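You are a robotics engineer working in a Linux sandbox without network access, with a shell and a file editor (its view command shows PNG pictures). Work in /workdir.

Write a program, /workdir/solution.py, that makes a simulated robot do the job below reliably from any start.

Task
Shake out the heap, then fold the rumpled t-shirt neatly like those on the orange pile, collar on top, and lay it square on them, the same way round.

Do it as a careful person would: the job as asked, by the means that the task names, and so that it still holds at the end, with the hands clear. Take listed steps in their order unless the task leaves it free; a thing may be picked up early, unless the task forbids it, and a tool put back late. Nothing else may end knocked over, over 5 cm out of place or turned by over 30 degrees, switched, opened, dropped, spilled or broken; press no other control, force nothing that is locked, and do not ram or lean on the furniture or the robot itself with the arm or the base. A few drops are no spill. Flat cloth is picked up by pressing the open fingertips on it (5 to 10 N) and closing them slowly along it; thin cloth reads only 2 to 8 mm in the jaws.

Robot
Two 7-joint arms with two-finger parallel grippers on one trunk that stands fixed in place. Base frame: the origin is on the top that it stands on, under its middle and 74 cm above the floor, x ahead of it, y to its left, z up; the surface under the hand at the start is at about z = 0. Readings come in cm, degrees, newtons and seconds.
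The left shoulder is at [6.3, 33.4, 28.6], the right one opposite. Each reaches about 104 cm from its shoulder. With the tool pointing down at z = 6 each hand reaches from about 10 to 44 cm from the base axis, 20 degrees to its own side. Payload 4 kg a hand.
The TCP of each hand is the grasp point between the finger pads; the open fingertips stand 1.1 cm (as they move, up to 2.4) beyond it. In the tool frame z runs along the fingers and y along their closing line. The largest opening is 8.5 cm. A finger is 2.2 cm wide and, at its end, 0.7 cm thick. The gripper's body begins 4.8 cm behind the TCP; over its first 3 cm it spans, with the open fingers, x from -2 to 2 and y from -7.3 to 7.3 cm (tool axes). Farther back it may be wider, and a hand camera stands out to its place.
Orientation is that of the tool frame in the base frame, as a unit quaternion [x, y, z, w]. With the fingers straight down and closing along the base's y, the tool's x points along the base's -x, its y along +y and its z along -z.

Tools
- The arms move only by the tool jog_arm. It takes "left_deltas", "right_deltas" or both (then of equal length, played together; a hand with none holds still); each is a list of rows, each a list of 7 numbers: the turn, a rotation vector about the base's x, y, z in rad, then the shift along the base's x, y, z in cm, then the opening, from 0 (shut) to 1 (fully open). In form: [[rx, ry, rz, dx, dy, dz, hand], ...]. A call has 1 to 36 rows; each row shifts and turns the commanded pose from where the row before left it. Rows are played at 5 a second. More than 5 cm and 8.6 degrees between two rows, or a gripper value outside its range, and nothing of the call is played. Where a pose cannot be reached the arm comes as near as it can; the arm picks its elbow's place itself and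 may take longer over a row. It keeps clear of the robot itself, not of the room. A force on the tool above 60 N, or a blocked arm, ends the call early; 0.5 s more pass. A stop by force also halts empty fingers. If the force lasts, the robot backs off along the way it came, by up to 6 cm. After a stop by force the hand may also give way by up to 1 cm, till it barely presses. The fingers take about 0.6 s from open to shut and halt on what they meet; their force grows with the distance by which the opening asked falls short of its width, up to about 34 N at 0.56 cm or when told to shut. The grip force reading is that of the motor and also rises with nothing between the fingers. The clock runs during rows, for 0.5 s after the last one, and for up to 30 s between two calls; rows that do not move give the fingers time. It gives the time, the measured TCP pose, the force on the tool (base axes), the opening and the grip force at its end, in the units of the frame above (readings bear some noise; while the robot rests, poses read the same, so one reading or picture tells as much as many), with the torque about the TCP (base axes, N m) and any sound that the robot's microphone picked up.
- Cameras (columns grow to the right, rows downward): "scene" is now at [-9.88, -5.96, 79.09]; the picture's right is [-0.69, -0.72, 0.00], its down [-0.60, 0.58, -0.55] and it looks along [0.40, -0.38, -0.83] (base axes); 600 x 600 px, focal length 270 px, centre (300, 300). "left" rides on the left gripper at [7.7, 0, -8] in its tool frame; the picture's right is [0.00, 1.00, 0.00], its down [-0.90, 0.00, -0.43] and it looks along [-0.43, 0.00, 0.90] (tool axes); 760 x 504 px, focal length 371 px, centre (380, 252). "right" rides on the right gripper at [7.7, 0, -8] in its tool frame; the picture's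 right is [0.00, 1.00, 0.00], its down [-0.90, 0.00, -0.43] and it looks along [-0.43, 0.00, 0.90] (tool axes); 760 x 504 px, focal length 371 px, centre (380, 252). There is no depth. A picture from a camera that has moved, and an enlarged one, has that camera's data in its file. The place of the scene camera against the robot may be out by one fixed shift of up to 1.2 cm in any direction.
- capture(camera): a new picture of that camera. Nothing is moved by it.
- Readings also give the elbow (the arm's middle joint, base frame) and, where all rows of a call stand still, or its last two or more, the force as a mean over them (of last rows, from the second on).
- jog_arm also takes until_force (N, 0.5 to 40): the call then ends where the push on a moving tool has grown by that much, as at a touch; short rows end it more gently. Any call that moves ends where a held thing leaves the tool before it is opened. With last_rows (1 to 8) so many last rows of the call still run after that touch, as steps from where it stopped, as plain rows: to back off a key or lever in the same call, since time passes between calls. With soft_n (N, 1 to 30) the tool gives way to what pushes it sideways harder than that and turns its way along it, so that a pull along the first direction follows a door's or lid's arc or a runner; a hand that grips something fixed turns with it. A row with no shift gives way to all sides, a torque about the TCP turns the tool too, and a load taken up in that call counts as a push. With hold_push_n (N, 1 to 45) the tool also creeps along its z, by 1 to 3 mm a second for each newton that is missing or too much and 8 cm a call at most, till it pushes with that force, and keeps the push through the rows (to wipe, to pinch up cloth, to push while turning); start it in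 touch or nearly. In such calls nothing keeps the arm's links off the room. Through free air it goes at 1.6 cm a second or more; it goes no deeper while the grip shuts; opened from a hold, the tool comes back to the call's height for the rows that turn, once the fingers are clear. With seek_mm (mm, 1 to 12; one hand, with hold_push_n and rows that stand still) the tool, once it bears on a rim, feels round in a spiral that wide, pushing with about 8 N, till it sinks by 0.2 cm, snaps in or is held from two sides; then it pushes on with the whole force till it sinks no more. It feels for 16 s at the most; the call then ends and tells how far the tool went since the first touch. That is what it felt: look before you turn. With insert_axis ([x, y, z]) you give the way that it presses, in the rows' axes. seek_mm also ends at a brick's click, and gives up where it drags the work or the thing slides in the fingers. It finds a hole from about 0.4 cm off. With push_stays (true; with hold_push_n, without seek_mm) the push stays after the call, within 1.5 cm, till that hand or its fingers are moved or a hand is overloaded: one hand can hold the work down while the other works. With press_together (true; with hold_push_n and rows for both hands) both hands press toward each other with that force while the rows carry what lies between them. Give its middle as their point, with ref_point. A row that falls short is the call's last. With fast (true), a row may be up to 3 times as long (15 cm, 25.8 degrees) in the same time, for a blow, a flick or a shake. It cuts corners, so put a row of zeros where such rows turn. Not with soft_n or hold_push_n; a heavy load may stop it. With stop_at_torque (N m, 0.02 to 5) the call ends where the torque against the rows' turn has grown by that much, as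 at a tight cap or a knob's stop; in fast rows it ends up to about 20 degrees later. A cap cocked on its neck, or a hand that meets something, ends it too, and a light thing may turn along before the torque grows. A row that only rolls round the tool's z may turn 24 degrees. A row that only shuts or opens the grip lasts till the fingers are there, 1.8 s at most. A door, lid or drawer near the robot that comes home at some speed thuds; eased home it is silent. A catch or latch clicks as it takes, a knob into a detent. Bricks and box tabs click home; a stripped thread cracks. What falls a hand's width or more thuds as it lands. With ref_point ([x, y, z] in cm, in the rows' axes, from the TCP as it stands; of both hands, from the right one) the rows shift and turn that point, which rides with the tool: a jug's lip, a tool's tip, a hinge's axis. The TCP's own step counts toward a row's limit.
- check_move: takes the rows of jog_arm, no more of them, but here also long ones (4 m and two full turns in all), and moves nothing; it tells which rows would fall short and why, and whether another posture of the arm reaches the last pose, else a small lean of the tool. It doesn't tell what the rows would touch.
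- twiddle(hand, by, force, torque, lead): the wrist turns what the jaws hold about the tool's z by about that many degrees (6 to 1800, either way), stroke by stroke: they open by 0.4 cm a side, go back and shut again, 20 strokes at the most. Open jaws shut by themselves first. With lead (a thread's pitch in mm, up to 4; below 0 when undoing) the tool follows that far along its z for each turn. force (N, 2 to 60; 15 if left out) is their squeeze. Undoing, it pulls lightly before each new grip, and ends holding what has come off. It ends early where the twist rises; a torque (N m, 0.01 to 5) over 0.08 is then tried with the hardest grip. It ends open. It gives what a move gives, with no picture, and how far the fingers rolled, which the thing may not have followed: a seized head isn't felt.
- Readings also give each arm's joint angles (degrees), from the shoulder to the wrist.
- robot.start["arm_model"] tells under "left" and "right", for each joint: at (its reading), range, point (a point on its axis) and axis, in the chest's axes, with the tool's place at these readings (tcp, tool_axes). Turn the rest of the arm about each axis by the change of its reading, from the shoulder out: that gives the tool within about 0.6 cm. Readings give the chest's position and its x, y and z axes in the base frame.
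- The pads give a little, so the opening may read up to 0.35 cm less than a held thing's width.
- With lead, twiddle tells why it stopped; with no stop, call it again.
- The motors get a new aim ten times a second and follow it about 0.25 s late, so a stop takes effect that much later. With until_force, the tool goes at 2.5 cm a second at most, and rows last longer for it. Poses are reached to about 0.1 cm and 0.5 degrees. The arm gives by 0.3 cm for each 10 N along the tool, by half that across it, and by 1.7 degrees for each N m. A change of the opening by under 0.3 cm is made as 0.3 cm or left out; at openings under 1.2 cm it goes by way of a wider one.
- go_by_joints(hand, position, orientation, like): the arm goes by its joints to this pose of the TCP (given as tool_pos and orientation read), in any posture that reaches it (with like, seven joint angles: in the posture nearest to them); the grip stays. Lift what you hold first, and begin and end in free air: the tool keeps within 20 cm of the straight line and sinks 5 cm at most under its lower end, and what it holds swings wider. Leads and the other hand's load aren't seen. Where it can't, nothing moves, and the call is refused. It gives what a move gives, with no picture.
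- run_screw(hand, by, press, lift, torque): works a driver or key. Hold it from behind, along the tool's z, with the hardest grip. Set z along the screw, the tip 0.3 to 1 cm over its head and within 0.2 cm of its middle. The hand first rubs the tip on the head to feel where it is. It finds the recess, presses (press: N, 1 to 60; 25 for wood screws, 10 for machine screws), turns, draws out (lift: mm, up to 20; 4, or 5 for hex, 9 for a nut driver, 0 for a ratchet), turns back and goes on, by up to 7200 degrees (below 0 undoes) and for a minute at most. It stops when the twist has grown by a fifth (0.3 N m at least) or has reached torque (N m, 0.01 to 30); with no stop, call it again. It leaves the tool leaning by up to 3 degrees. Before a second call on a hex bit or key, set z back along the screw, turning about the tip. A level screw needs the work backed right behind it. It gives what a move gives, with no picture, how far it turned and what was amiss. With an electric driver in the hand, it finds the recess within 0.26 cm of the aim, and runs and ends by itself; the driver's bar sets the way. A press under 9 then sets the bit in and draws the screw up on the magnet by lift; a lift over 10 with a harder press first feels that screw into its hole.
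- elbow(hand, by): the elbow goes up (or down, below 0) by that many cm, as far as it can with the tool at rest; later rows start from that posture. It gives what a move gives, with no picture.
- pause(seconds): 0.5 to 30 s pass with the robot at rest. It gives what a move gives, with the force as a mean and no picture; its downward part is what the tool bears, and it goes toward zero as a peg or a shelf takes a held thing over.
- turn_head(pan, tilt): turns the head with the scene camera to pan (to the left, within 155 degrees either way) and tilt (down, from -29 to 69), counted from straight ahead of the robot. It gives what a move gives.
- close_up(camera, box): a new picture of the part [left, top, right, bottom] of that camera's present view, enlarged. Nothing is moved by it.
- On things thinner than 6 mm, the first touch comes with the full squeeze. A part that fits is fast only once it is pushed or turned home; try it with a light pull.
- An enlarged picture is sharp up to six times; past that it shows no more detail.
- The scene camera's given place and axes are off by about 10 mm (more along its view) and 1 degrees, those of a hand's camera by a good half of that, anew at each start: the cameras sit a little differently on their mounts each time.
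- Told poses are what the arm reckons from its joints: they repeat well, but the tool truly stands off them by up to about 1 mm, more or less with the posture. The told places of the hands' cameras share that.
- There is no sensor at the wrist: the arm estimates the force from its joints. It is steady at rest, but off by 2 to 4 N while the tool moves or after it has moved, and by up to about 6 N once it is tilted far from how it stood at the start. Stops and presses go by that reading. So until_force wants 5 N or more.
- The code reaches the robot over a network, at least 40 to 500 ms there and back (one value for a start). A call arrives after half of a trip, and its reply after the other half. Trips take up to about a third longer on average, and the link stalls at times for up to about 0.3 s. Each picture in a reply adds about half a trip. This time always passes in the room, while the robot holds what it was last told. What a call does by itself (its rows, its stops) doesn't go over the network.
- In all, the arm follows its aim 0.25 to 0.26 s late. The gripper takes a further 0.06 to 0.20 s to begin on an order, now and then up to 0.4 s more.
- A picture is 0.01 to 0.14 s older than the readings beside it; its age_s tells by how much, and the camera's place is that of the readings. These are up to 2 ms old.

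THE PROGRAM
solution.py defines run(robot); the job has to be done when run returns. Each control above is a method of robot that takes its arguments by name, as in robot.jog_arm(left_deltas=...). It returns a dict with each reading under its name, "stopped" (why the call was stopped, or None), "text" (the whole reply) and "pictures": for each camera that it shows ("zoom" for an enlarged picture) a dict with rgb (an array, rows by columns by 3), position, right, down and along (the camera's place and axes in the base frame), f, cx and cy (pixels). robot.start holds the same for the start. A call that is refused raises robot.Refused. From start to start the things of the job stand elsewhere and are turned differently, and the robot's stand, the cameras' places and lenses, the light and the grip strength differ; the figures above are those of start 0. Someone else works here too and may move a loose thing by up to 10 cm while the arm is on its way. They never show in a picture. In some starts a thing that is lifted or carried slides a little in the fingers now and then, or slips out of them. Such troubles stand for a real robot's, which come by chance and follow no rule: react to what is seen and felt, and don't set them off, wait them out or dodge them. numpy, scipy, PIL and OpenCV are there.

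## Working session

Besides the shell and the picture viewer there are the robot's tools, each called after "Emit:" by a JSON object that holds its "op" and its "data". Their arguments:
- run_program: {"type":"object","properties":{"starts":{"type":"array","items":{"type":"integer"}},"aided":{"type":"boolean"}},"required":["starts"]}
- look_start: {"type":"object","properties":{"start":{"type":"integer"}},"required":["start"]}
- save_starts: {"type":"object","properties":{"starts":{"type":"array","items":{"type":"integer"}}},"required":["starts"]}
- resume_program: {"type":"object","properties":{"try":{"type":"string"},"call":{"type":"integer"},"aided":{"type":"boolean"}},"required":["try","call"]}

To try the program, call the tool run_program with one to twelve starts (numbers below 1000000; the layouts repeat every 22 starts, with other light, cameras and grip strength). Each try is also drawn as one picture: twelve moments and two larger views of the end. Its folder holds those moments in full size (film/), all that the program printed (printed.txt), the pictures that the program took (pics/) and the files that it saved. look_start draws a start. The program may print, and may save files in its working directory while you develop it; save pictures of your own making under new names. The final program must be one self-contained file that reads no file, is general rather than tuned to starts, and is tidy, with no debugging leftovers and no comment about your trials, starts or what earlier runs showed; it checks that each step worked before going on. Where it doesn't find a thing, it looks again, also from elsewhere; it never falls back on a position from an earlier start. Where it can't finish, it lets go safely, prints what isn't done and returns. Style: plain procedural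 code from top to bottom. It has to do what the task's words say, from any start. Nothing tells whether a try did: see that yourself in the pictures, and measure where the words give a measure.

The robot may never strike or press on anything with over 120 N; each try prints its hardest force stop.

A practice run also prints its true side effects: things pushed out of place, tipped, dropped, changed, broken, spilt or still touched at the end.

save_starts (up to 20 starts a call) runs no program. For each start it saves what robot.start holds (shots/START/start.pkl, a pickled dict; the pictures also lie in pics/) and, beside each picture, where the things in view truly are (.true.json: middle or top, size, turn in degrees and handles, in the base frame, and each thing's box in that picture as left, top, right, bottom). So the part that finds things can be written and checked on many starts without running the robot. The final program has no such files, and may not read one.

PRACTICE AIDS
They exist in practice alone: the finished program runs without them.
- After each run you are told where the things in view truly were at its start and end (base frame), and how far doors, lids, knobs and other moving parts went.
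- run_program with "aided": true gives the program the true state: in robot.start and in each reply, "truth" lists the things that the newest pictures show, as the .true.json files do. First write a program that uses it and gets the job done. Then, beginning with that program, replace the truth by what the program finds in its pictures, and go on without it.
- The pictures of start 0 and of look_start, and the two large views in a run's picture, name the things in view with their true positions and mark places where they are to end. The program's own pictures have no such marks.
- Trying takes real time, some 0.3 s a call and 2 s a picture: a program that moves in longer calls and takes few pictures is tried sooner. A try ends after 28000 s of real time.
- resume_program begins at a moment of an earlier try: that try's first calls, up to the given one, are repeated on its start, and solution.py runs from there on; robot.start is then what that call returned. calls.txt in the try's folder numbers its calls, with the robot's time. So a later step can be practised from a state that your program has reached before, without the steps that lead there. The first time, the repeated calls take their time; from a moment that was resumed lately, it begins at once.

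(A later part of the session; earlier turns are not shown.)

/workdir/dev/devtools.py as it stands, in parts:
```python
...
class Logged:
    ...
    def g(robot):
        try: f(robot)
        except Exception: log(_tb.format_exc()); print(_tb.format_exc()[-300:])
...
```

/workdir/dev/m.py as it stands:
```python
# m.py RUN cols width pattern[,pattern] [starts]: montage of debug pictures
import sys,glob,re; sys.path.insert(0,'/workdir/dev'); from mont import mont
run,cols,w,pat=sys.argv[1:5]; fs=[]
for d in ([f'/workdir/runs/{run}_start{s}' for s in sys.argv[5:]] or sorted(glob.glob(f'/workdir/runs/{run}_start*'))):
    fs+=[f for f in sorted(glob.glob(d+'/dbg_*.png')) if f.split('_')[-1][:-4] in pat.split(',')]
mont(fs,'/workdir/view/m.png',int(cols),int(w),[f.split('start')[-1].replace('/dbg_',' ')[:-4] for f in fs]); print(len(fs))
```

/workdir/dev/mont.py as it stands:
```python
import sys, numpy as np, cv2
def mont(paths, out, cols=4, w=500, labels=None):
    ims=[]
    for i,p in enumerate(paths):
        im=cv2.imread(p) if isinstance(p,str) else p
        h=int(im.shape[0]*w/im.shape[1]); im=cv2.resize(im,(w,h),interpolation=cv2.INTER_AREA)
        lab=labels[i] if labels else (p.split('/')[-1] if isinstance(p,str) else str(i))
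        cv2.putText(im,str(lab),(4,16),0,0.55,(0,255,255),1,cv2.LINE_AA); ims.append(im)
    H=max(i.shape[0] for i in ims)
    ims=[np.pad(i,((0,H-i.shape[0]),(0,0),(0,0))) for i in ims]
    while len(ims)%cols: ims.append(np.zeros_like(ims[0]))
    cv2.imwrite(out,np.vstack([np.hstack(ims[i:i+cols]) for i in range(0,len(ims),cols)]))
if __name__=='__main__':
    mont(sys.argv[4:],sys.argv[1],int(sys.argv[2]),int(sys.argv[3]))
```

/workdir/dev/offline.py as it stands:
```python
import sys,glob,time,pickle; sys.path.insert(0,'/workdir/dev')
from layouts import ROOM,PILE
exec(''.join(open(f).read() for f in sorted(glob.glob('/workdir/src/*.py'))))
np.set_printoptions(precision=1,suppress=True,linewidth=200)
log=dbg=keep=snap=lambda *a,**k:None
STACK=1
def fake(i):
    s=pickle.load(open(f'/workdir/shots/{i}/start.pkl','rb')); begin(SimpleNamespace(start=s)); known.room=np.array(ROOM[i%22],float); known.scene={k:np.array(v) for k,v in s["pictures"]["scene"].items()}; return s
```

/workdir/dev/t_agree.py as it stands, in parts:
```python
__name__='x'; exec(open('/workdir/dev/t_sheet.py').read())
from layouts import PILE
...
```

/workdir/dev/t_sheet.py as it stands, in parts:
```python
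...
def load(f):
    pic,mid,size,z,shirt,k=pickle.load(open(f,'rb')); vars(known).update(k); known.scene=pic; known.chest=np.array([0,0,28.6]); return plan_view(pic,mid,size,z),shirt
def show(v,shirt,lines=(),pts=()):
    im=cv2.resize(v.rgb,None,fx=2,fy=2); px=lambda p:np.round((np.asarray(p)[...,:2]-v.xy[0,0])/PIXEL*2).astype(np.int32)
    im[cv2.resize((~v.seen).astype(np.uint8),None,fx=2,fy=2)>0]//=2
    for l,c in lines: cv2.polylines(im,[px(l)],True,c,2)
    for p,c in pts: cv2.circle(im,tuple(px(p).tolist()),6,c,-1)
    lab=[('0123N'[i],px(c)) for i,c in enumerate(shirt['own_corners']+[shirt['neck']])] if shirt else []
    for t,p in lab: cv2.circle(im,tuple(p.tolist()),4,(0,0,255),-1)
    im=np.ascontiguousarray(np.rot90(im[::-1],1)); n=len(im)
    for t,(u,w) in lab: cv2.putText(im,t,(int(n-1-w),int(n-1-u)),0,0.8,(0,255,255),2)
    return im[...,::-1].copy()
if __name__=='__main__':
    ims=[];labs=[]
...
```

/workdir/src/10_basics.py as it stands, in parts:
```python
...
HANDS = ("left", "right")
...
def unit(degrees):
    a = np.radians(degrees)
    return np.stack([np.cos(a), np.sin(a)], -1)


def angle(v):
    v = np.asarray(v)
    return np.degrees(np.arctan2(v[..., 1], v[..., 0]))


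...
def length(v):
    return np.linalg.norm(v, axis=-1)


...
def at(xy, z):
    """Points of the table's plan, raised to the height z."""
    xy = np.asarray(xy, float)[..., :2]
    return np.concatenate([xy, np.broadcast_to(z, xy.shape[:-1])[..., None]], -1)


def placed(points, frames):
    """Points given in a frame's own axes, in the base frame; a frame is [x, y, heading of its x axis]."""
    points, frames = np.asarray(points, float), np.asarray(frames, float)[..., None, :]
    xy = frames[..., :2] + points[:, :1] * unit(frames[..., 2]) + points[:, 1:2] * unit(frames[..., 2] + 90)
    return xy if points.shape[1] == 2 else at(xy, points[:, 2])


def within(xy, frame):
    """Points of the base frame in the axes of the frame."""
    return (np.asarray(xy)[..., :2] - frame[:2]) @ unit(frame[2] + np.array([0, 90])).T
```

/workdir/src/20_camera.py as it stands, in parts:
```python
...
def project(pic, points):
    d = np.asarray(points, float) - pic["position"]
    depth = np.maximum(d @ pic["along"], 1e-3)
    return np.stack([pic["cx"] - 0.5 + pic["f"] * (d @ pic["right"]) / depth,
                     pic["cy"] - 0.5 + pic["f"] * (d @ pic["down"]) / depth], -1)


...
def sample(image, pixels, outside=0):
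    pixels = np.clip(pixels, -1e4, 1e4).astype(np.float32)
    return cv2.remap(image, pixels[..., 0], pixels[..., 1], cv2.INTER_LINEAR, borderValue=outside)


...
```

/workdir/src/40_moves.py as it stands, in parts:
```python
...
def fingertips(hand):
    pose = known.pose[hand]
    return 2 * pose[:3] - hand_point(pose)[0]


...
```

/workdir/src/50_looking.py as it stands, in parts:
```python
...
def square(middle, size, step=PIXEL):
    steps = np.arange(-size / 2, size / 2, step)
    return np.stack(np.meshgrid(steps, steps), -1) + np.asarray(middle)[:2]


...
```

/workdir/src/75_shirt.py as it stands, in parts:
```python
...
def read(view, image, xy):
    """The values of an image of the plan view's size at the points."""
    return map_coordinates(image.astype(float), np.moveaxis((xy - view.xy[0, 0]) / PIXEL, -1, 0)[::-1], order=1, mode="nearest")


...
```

View /workdir/view/m.png

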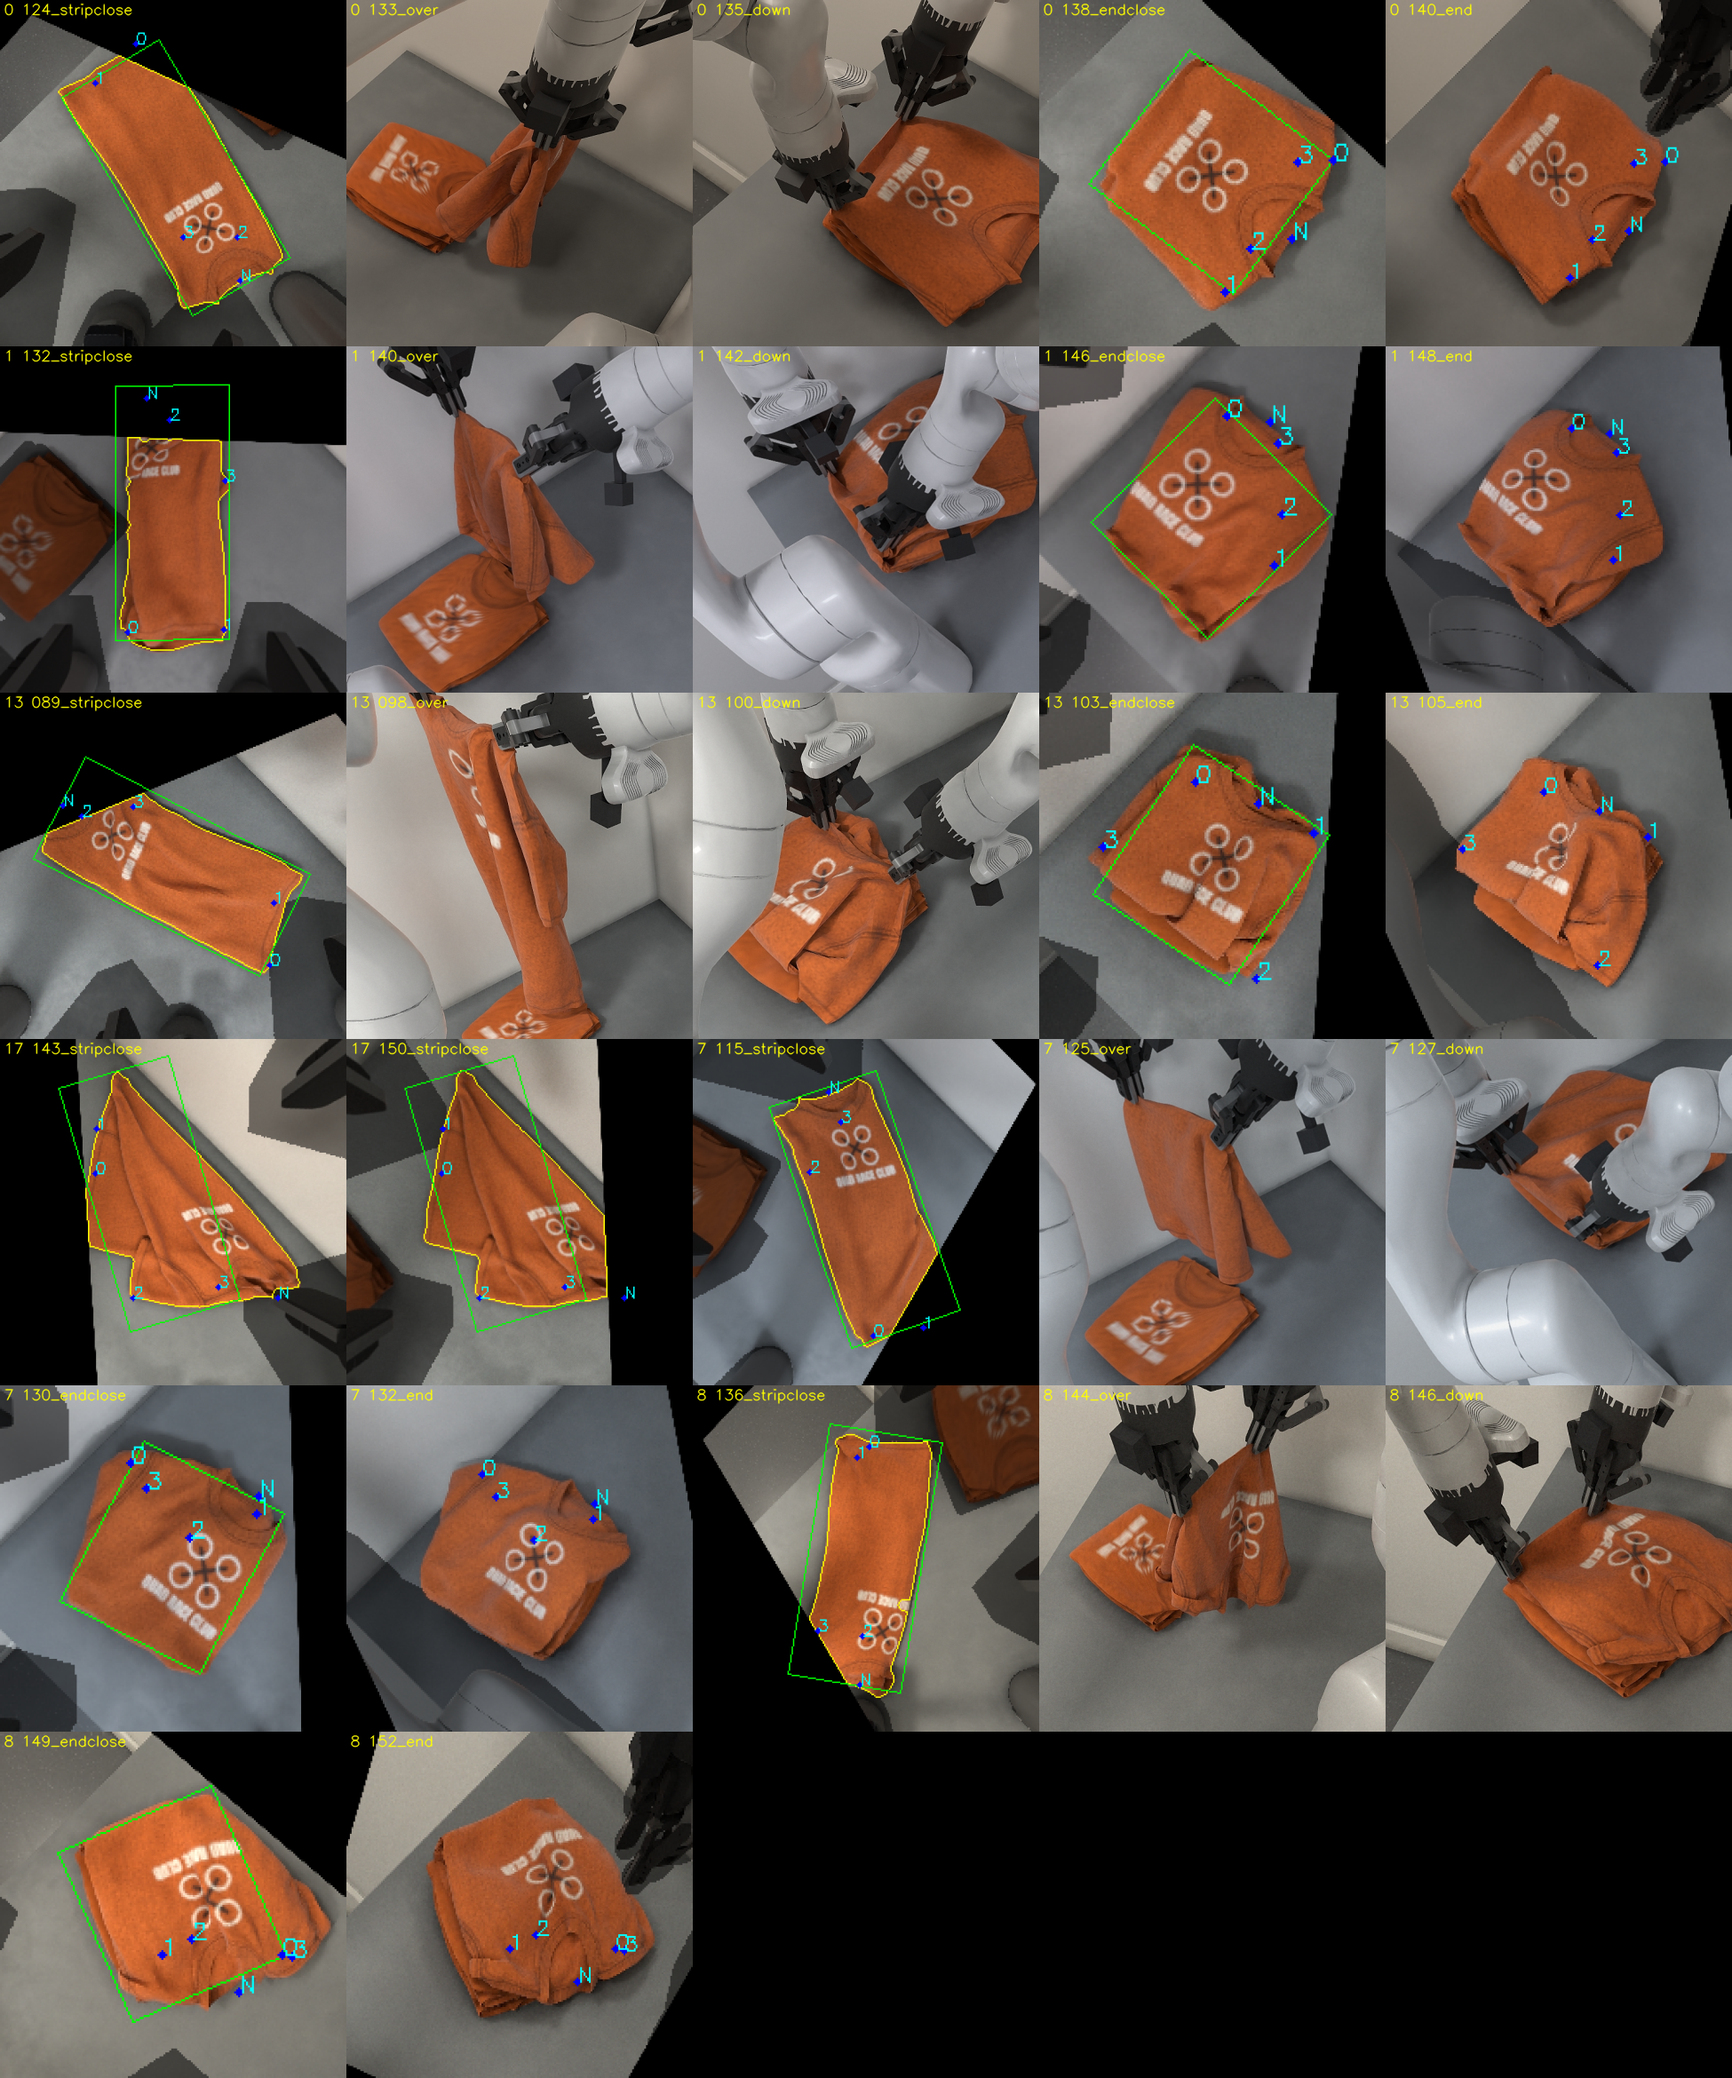

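```bash
cd /workdir; python3 dev/m.py 014 8 245 hang,sheet 0 1 17 20 3 6 7 8 9
```

```text
62
```

View /workdir/view/m.png

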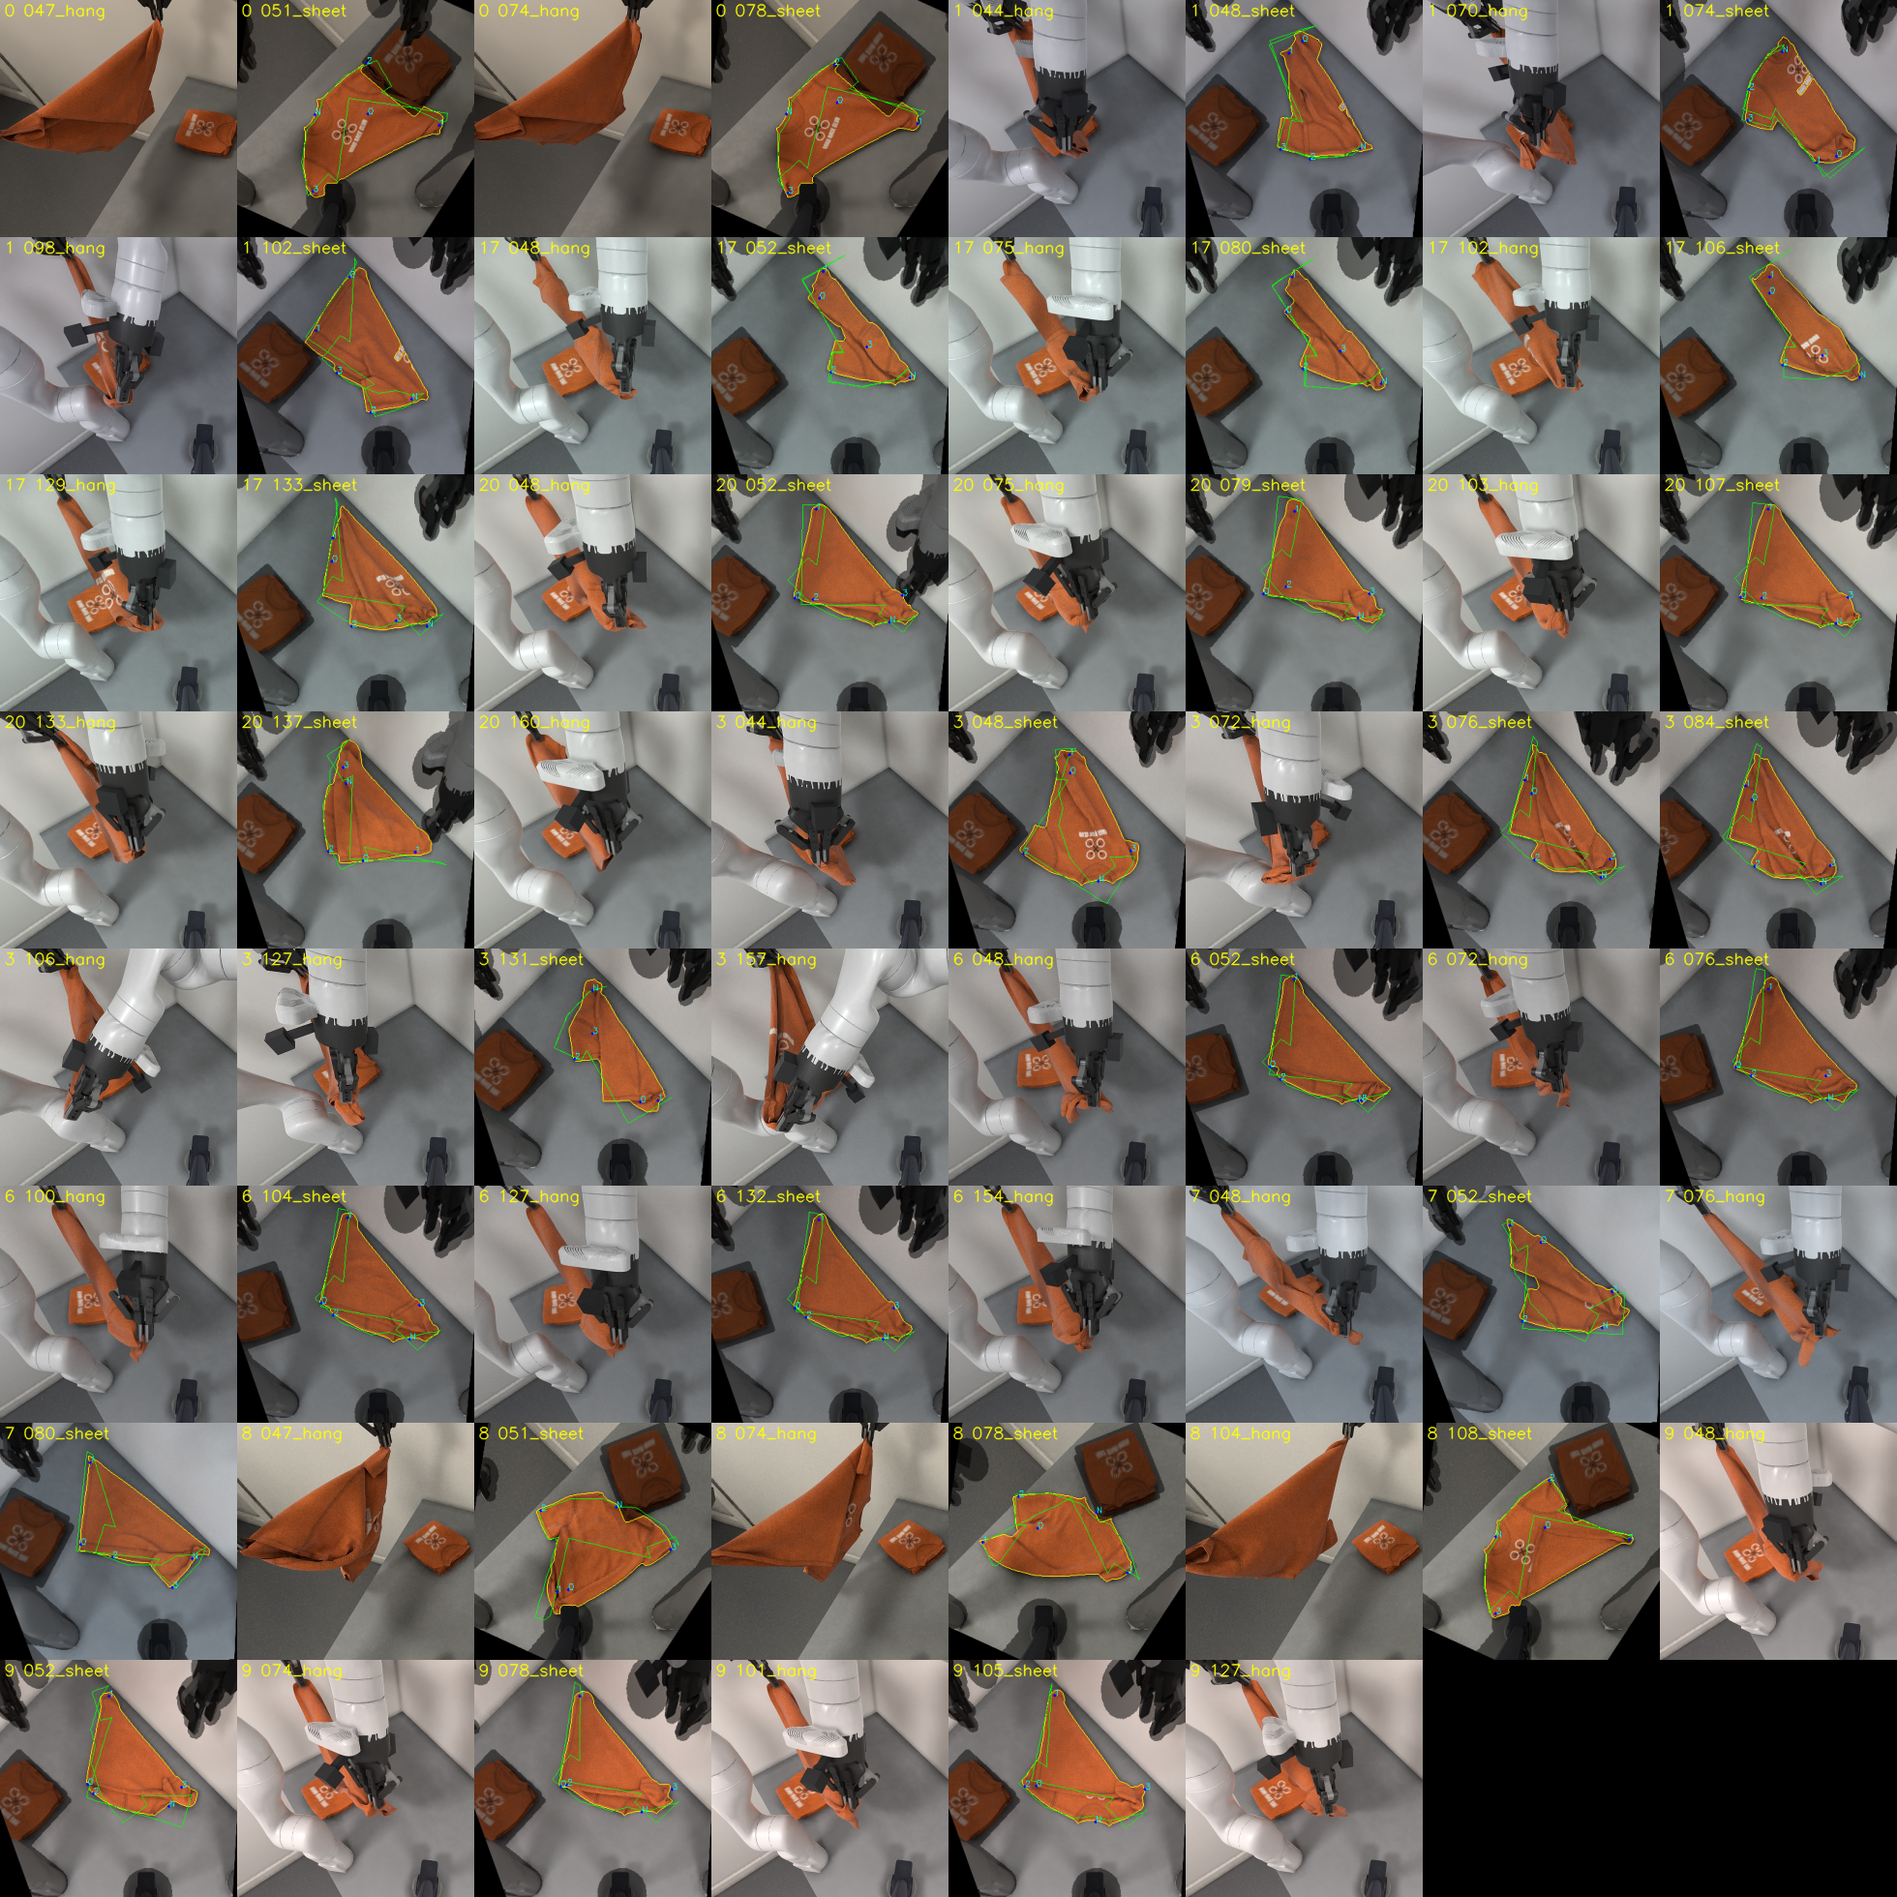

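```bash
cd /workdir; cat > dev/t_tail.py <<'EOF'
exec(open('/workdir/dev/t_sheet.py').read().split("if __name__")[0])
ims=[];labs=[]
for f in sorted(sum([glob.glob(f'/workdir/runs/{a}/view_*_tip.pkl') for a in sys.argv[2:]],[])):
    pic,mid,size,z,shirt,k=pickle.load(open(f,'rb')); vars(known).update(k)
    h=[h for h in HANDS if not k['pose'][h][6]][0]; hold=fingertips(h); C=np.array(shirt['own_corners']+[shirt['neck']]); d=length(C-hold)
    held='0123N'[d.argmin()] if d.min()<7 else '-'
    if held not in sys.argv[1]: continue
    way=angle(mid[:2]-hold[:2]); fr=np.array([*(hold[:2]+(19 if hold[2]>15 else 22)*unit(way)),way]); g=square((0,0),48,0.15)
    xy=placed(g.reshape(-1,2),fr).reshape(g.shape); im=sample(pic['rgb'],project(pic,at(xy,1.0)))[::-1].copy()
    for t,c in zip('0123N',C):
        if c[2]<8: p=((within(c,fr)+24)/0.15).astype(int); p=(int(p[0]),len(im)-int(p[1])); cv2.circle(im,p,3,(0,0,255),-1); cv2.putText(im,t,p,0,0.6,(0,255,255),2)
    ims.append(im[...,::-1].copy()); labs.append(f.split('start')[-1].replace('/view_',' ')[:-8]+' '+held+f' z{hold[2]:.0f}')
mont(ims[:36],'/workdir/view/m.png',6,320,labs); print(len(ims))
EOF
python3 dev/t_tail.py 01 '014_start[01346789]' '014_start1[37]' 014_start20 '011_*'
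```

```text
6
```

View /workdir/view/m.png

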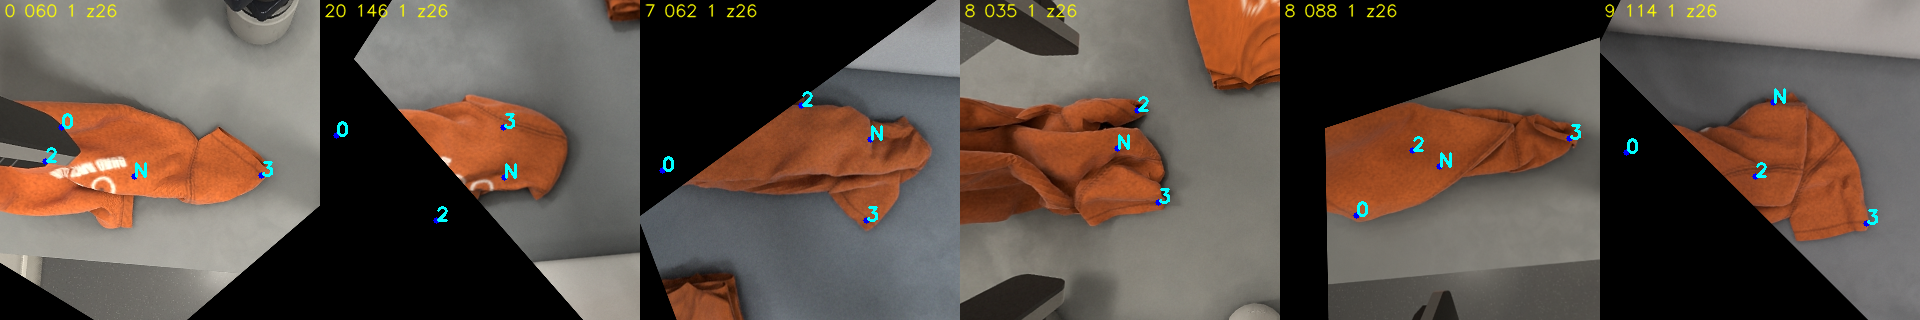

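```bash
cd /workdir; ls; ls src dev runs | head -120; wc -l src/* dev/e5.py dev/devtools.py
```

```text
__pycache__
dev
pics
runs
shots
solution.py
src
start0
view
dev:
__pycache__
devtools.py
e1.py
e2.py
e3.py
e4.py
e5.py
fakebot.py
kin.py
layouts.py
lib0.py
lib1.py
m.py
mk.sh
mont.py
offline.py
old_80_opening.py
old_85_folding.py
raw.py
sum.py
t_agree.py
t_base.py
t_cal.py
t_corner.py
t_dry.py
t_el.py
t_fit.py
t_ik.py
t_lay.py
t_map.py
t_pile.py
t_place.py
t_plan.py
t_post.py
t_reach.py
t_room.py
t_sheet.py
t_stack.py
t_stretch.py
t_sv.py
t_tail.py
t_tpl.py
t_two.py
util.py

runs:
002_start1
004_start1
005_start0
005_start1
005_start4
005_start5
005_start7
005_start8
006_start1
006_start5
007_start5
008_start0
008_start1
008_start11
008_start13
008_start14
008_start18
008_start20
008_start3
008_start4
008_start6
008_start7
008_start8
009_start0
009_start1
009_start11
009_start13
009_start20
009_start4
009_start6
009_start7
010_start0
010_start13
010_start20
010_start4
011_start0
011_start1
011_start13
011_start17
011_start2
011_start20
011_start3
011_start4
011_start5
011_start6
011_start7
011_start8
012_start0
013_start1
014_start0
014_start1
014_start13
014_start17
014_start2
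014_start20
014_start3
014_start5
014_start6
014_start7
014_start8
014_start9

src:
10_basics.py
20_camera.py
30_arms.py
40_moves.py
50_looking.py
60_table.py
70_grips.py
75_shirt.py
80_opening.py
85_folding.py
   63 src/10_basics.py
  115 src/20_camera.py
  261 src/30_arms.py
  199 src/40_moves.py
  131 src/50_looking.py
  193 src/60_table.py
  119 src/70_grips.py
  162 src/75_shirt.py
  147 src/80_opening.py
  203 src/85_folding.py
   45 dev/e5.py
   58 dev/devtools.py
 1696 total
```

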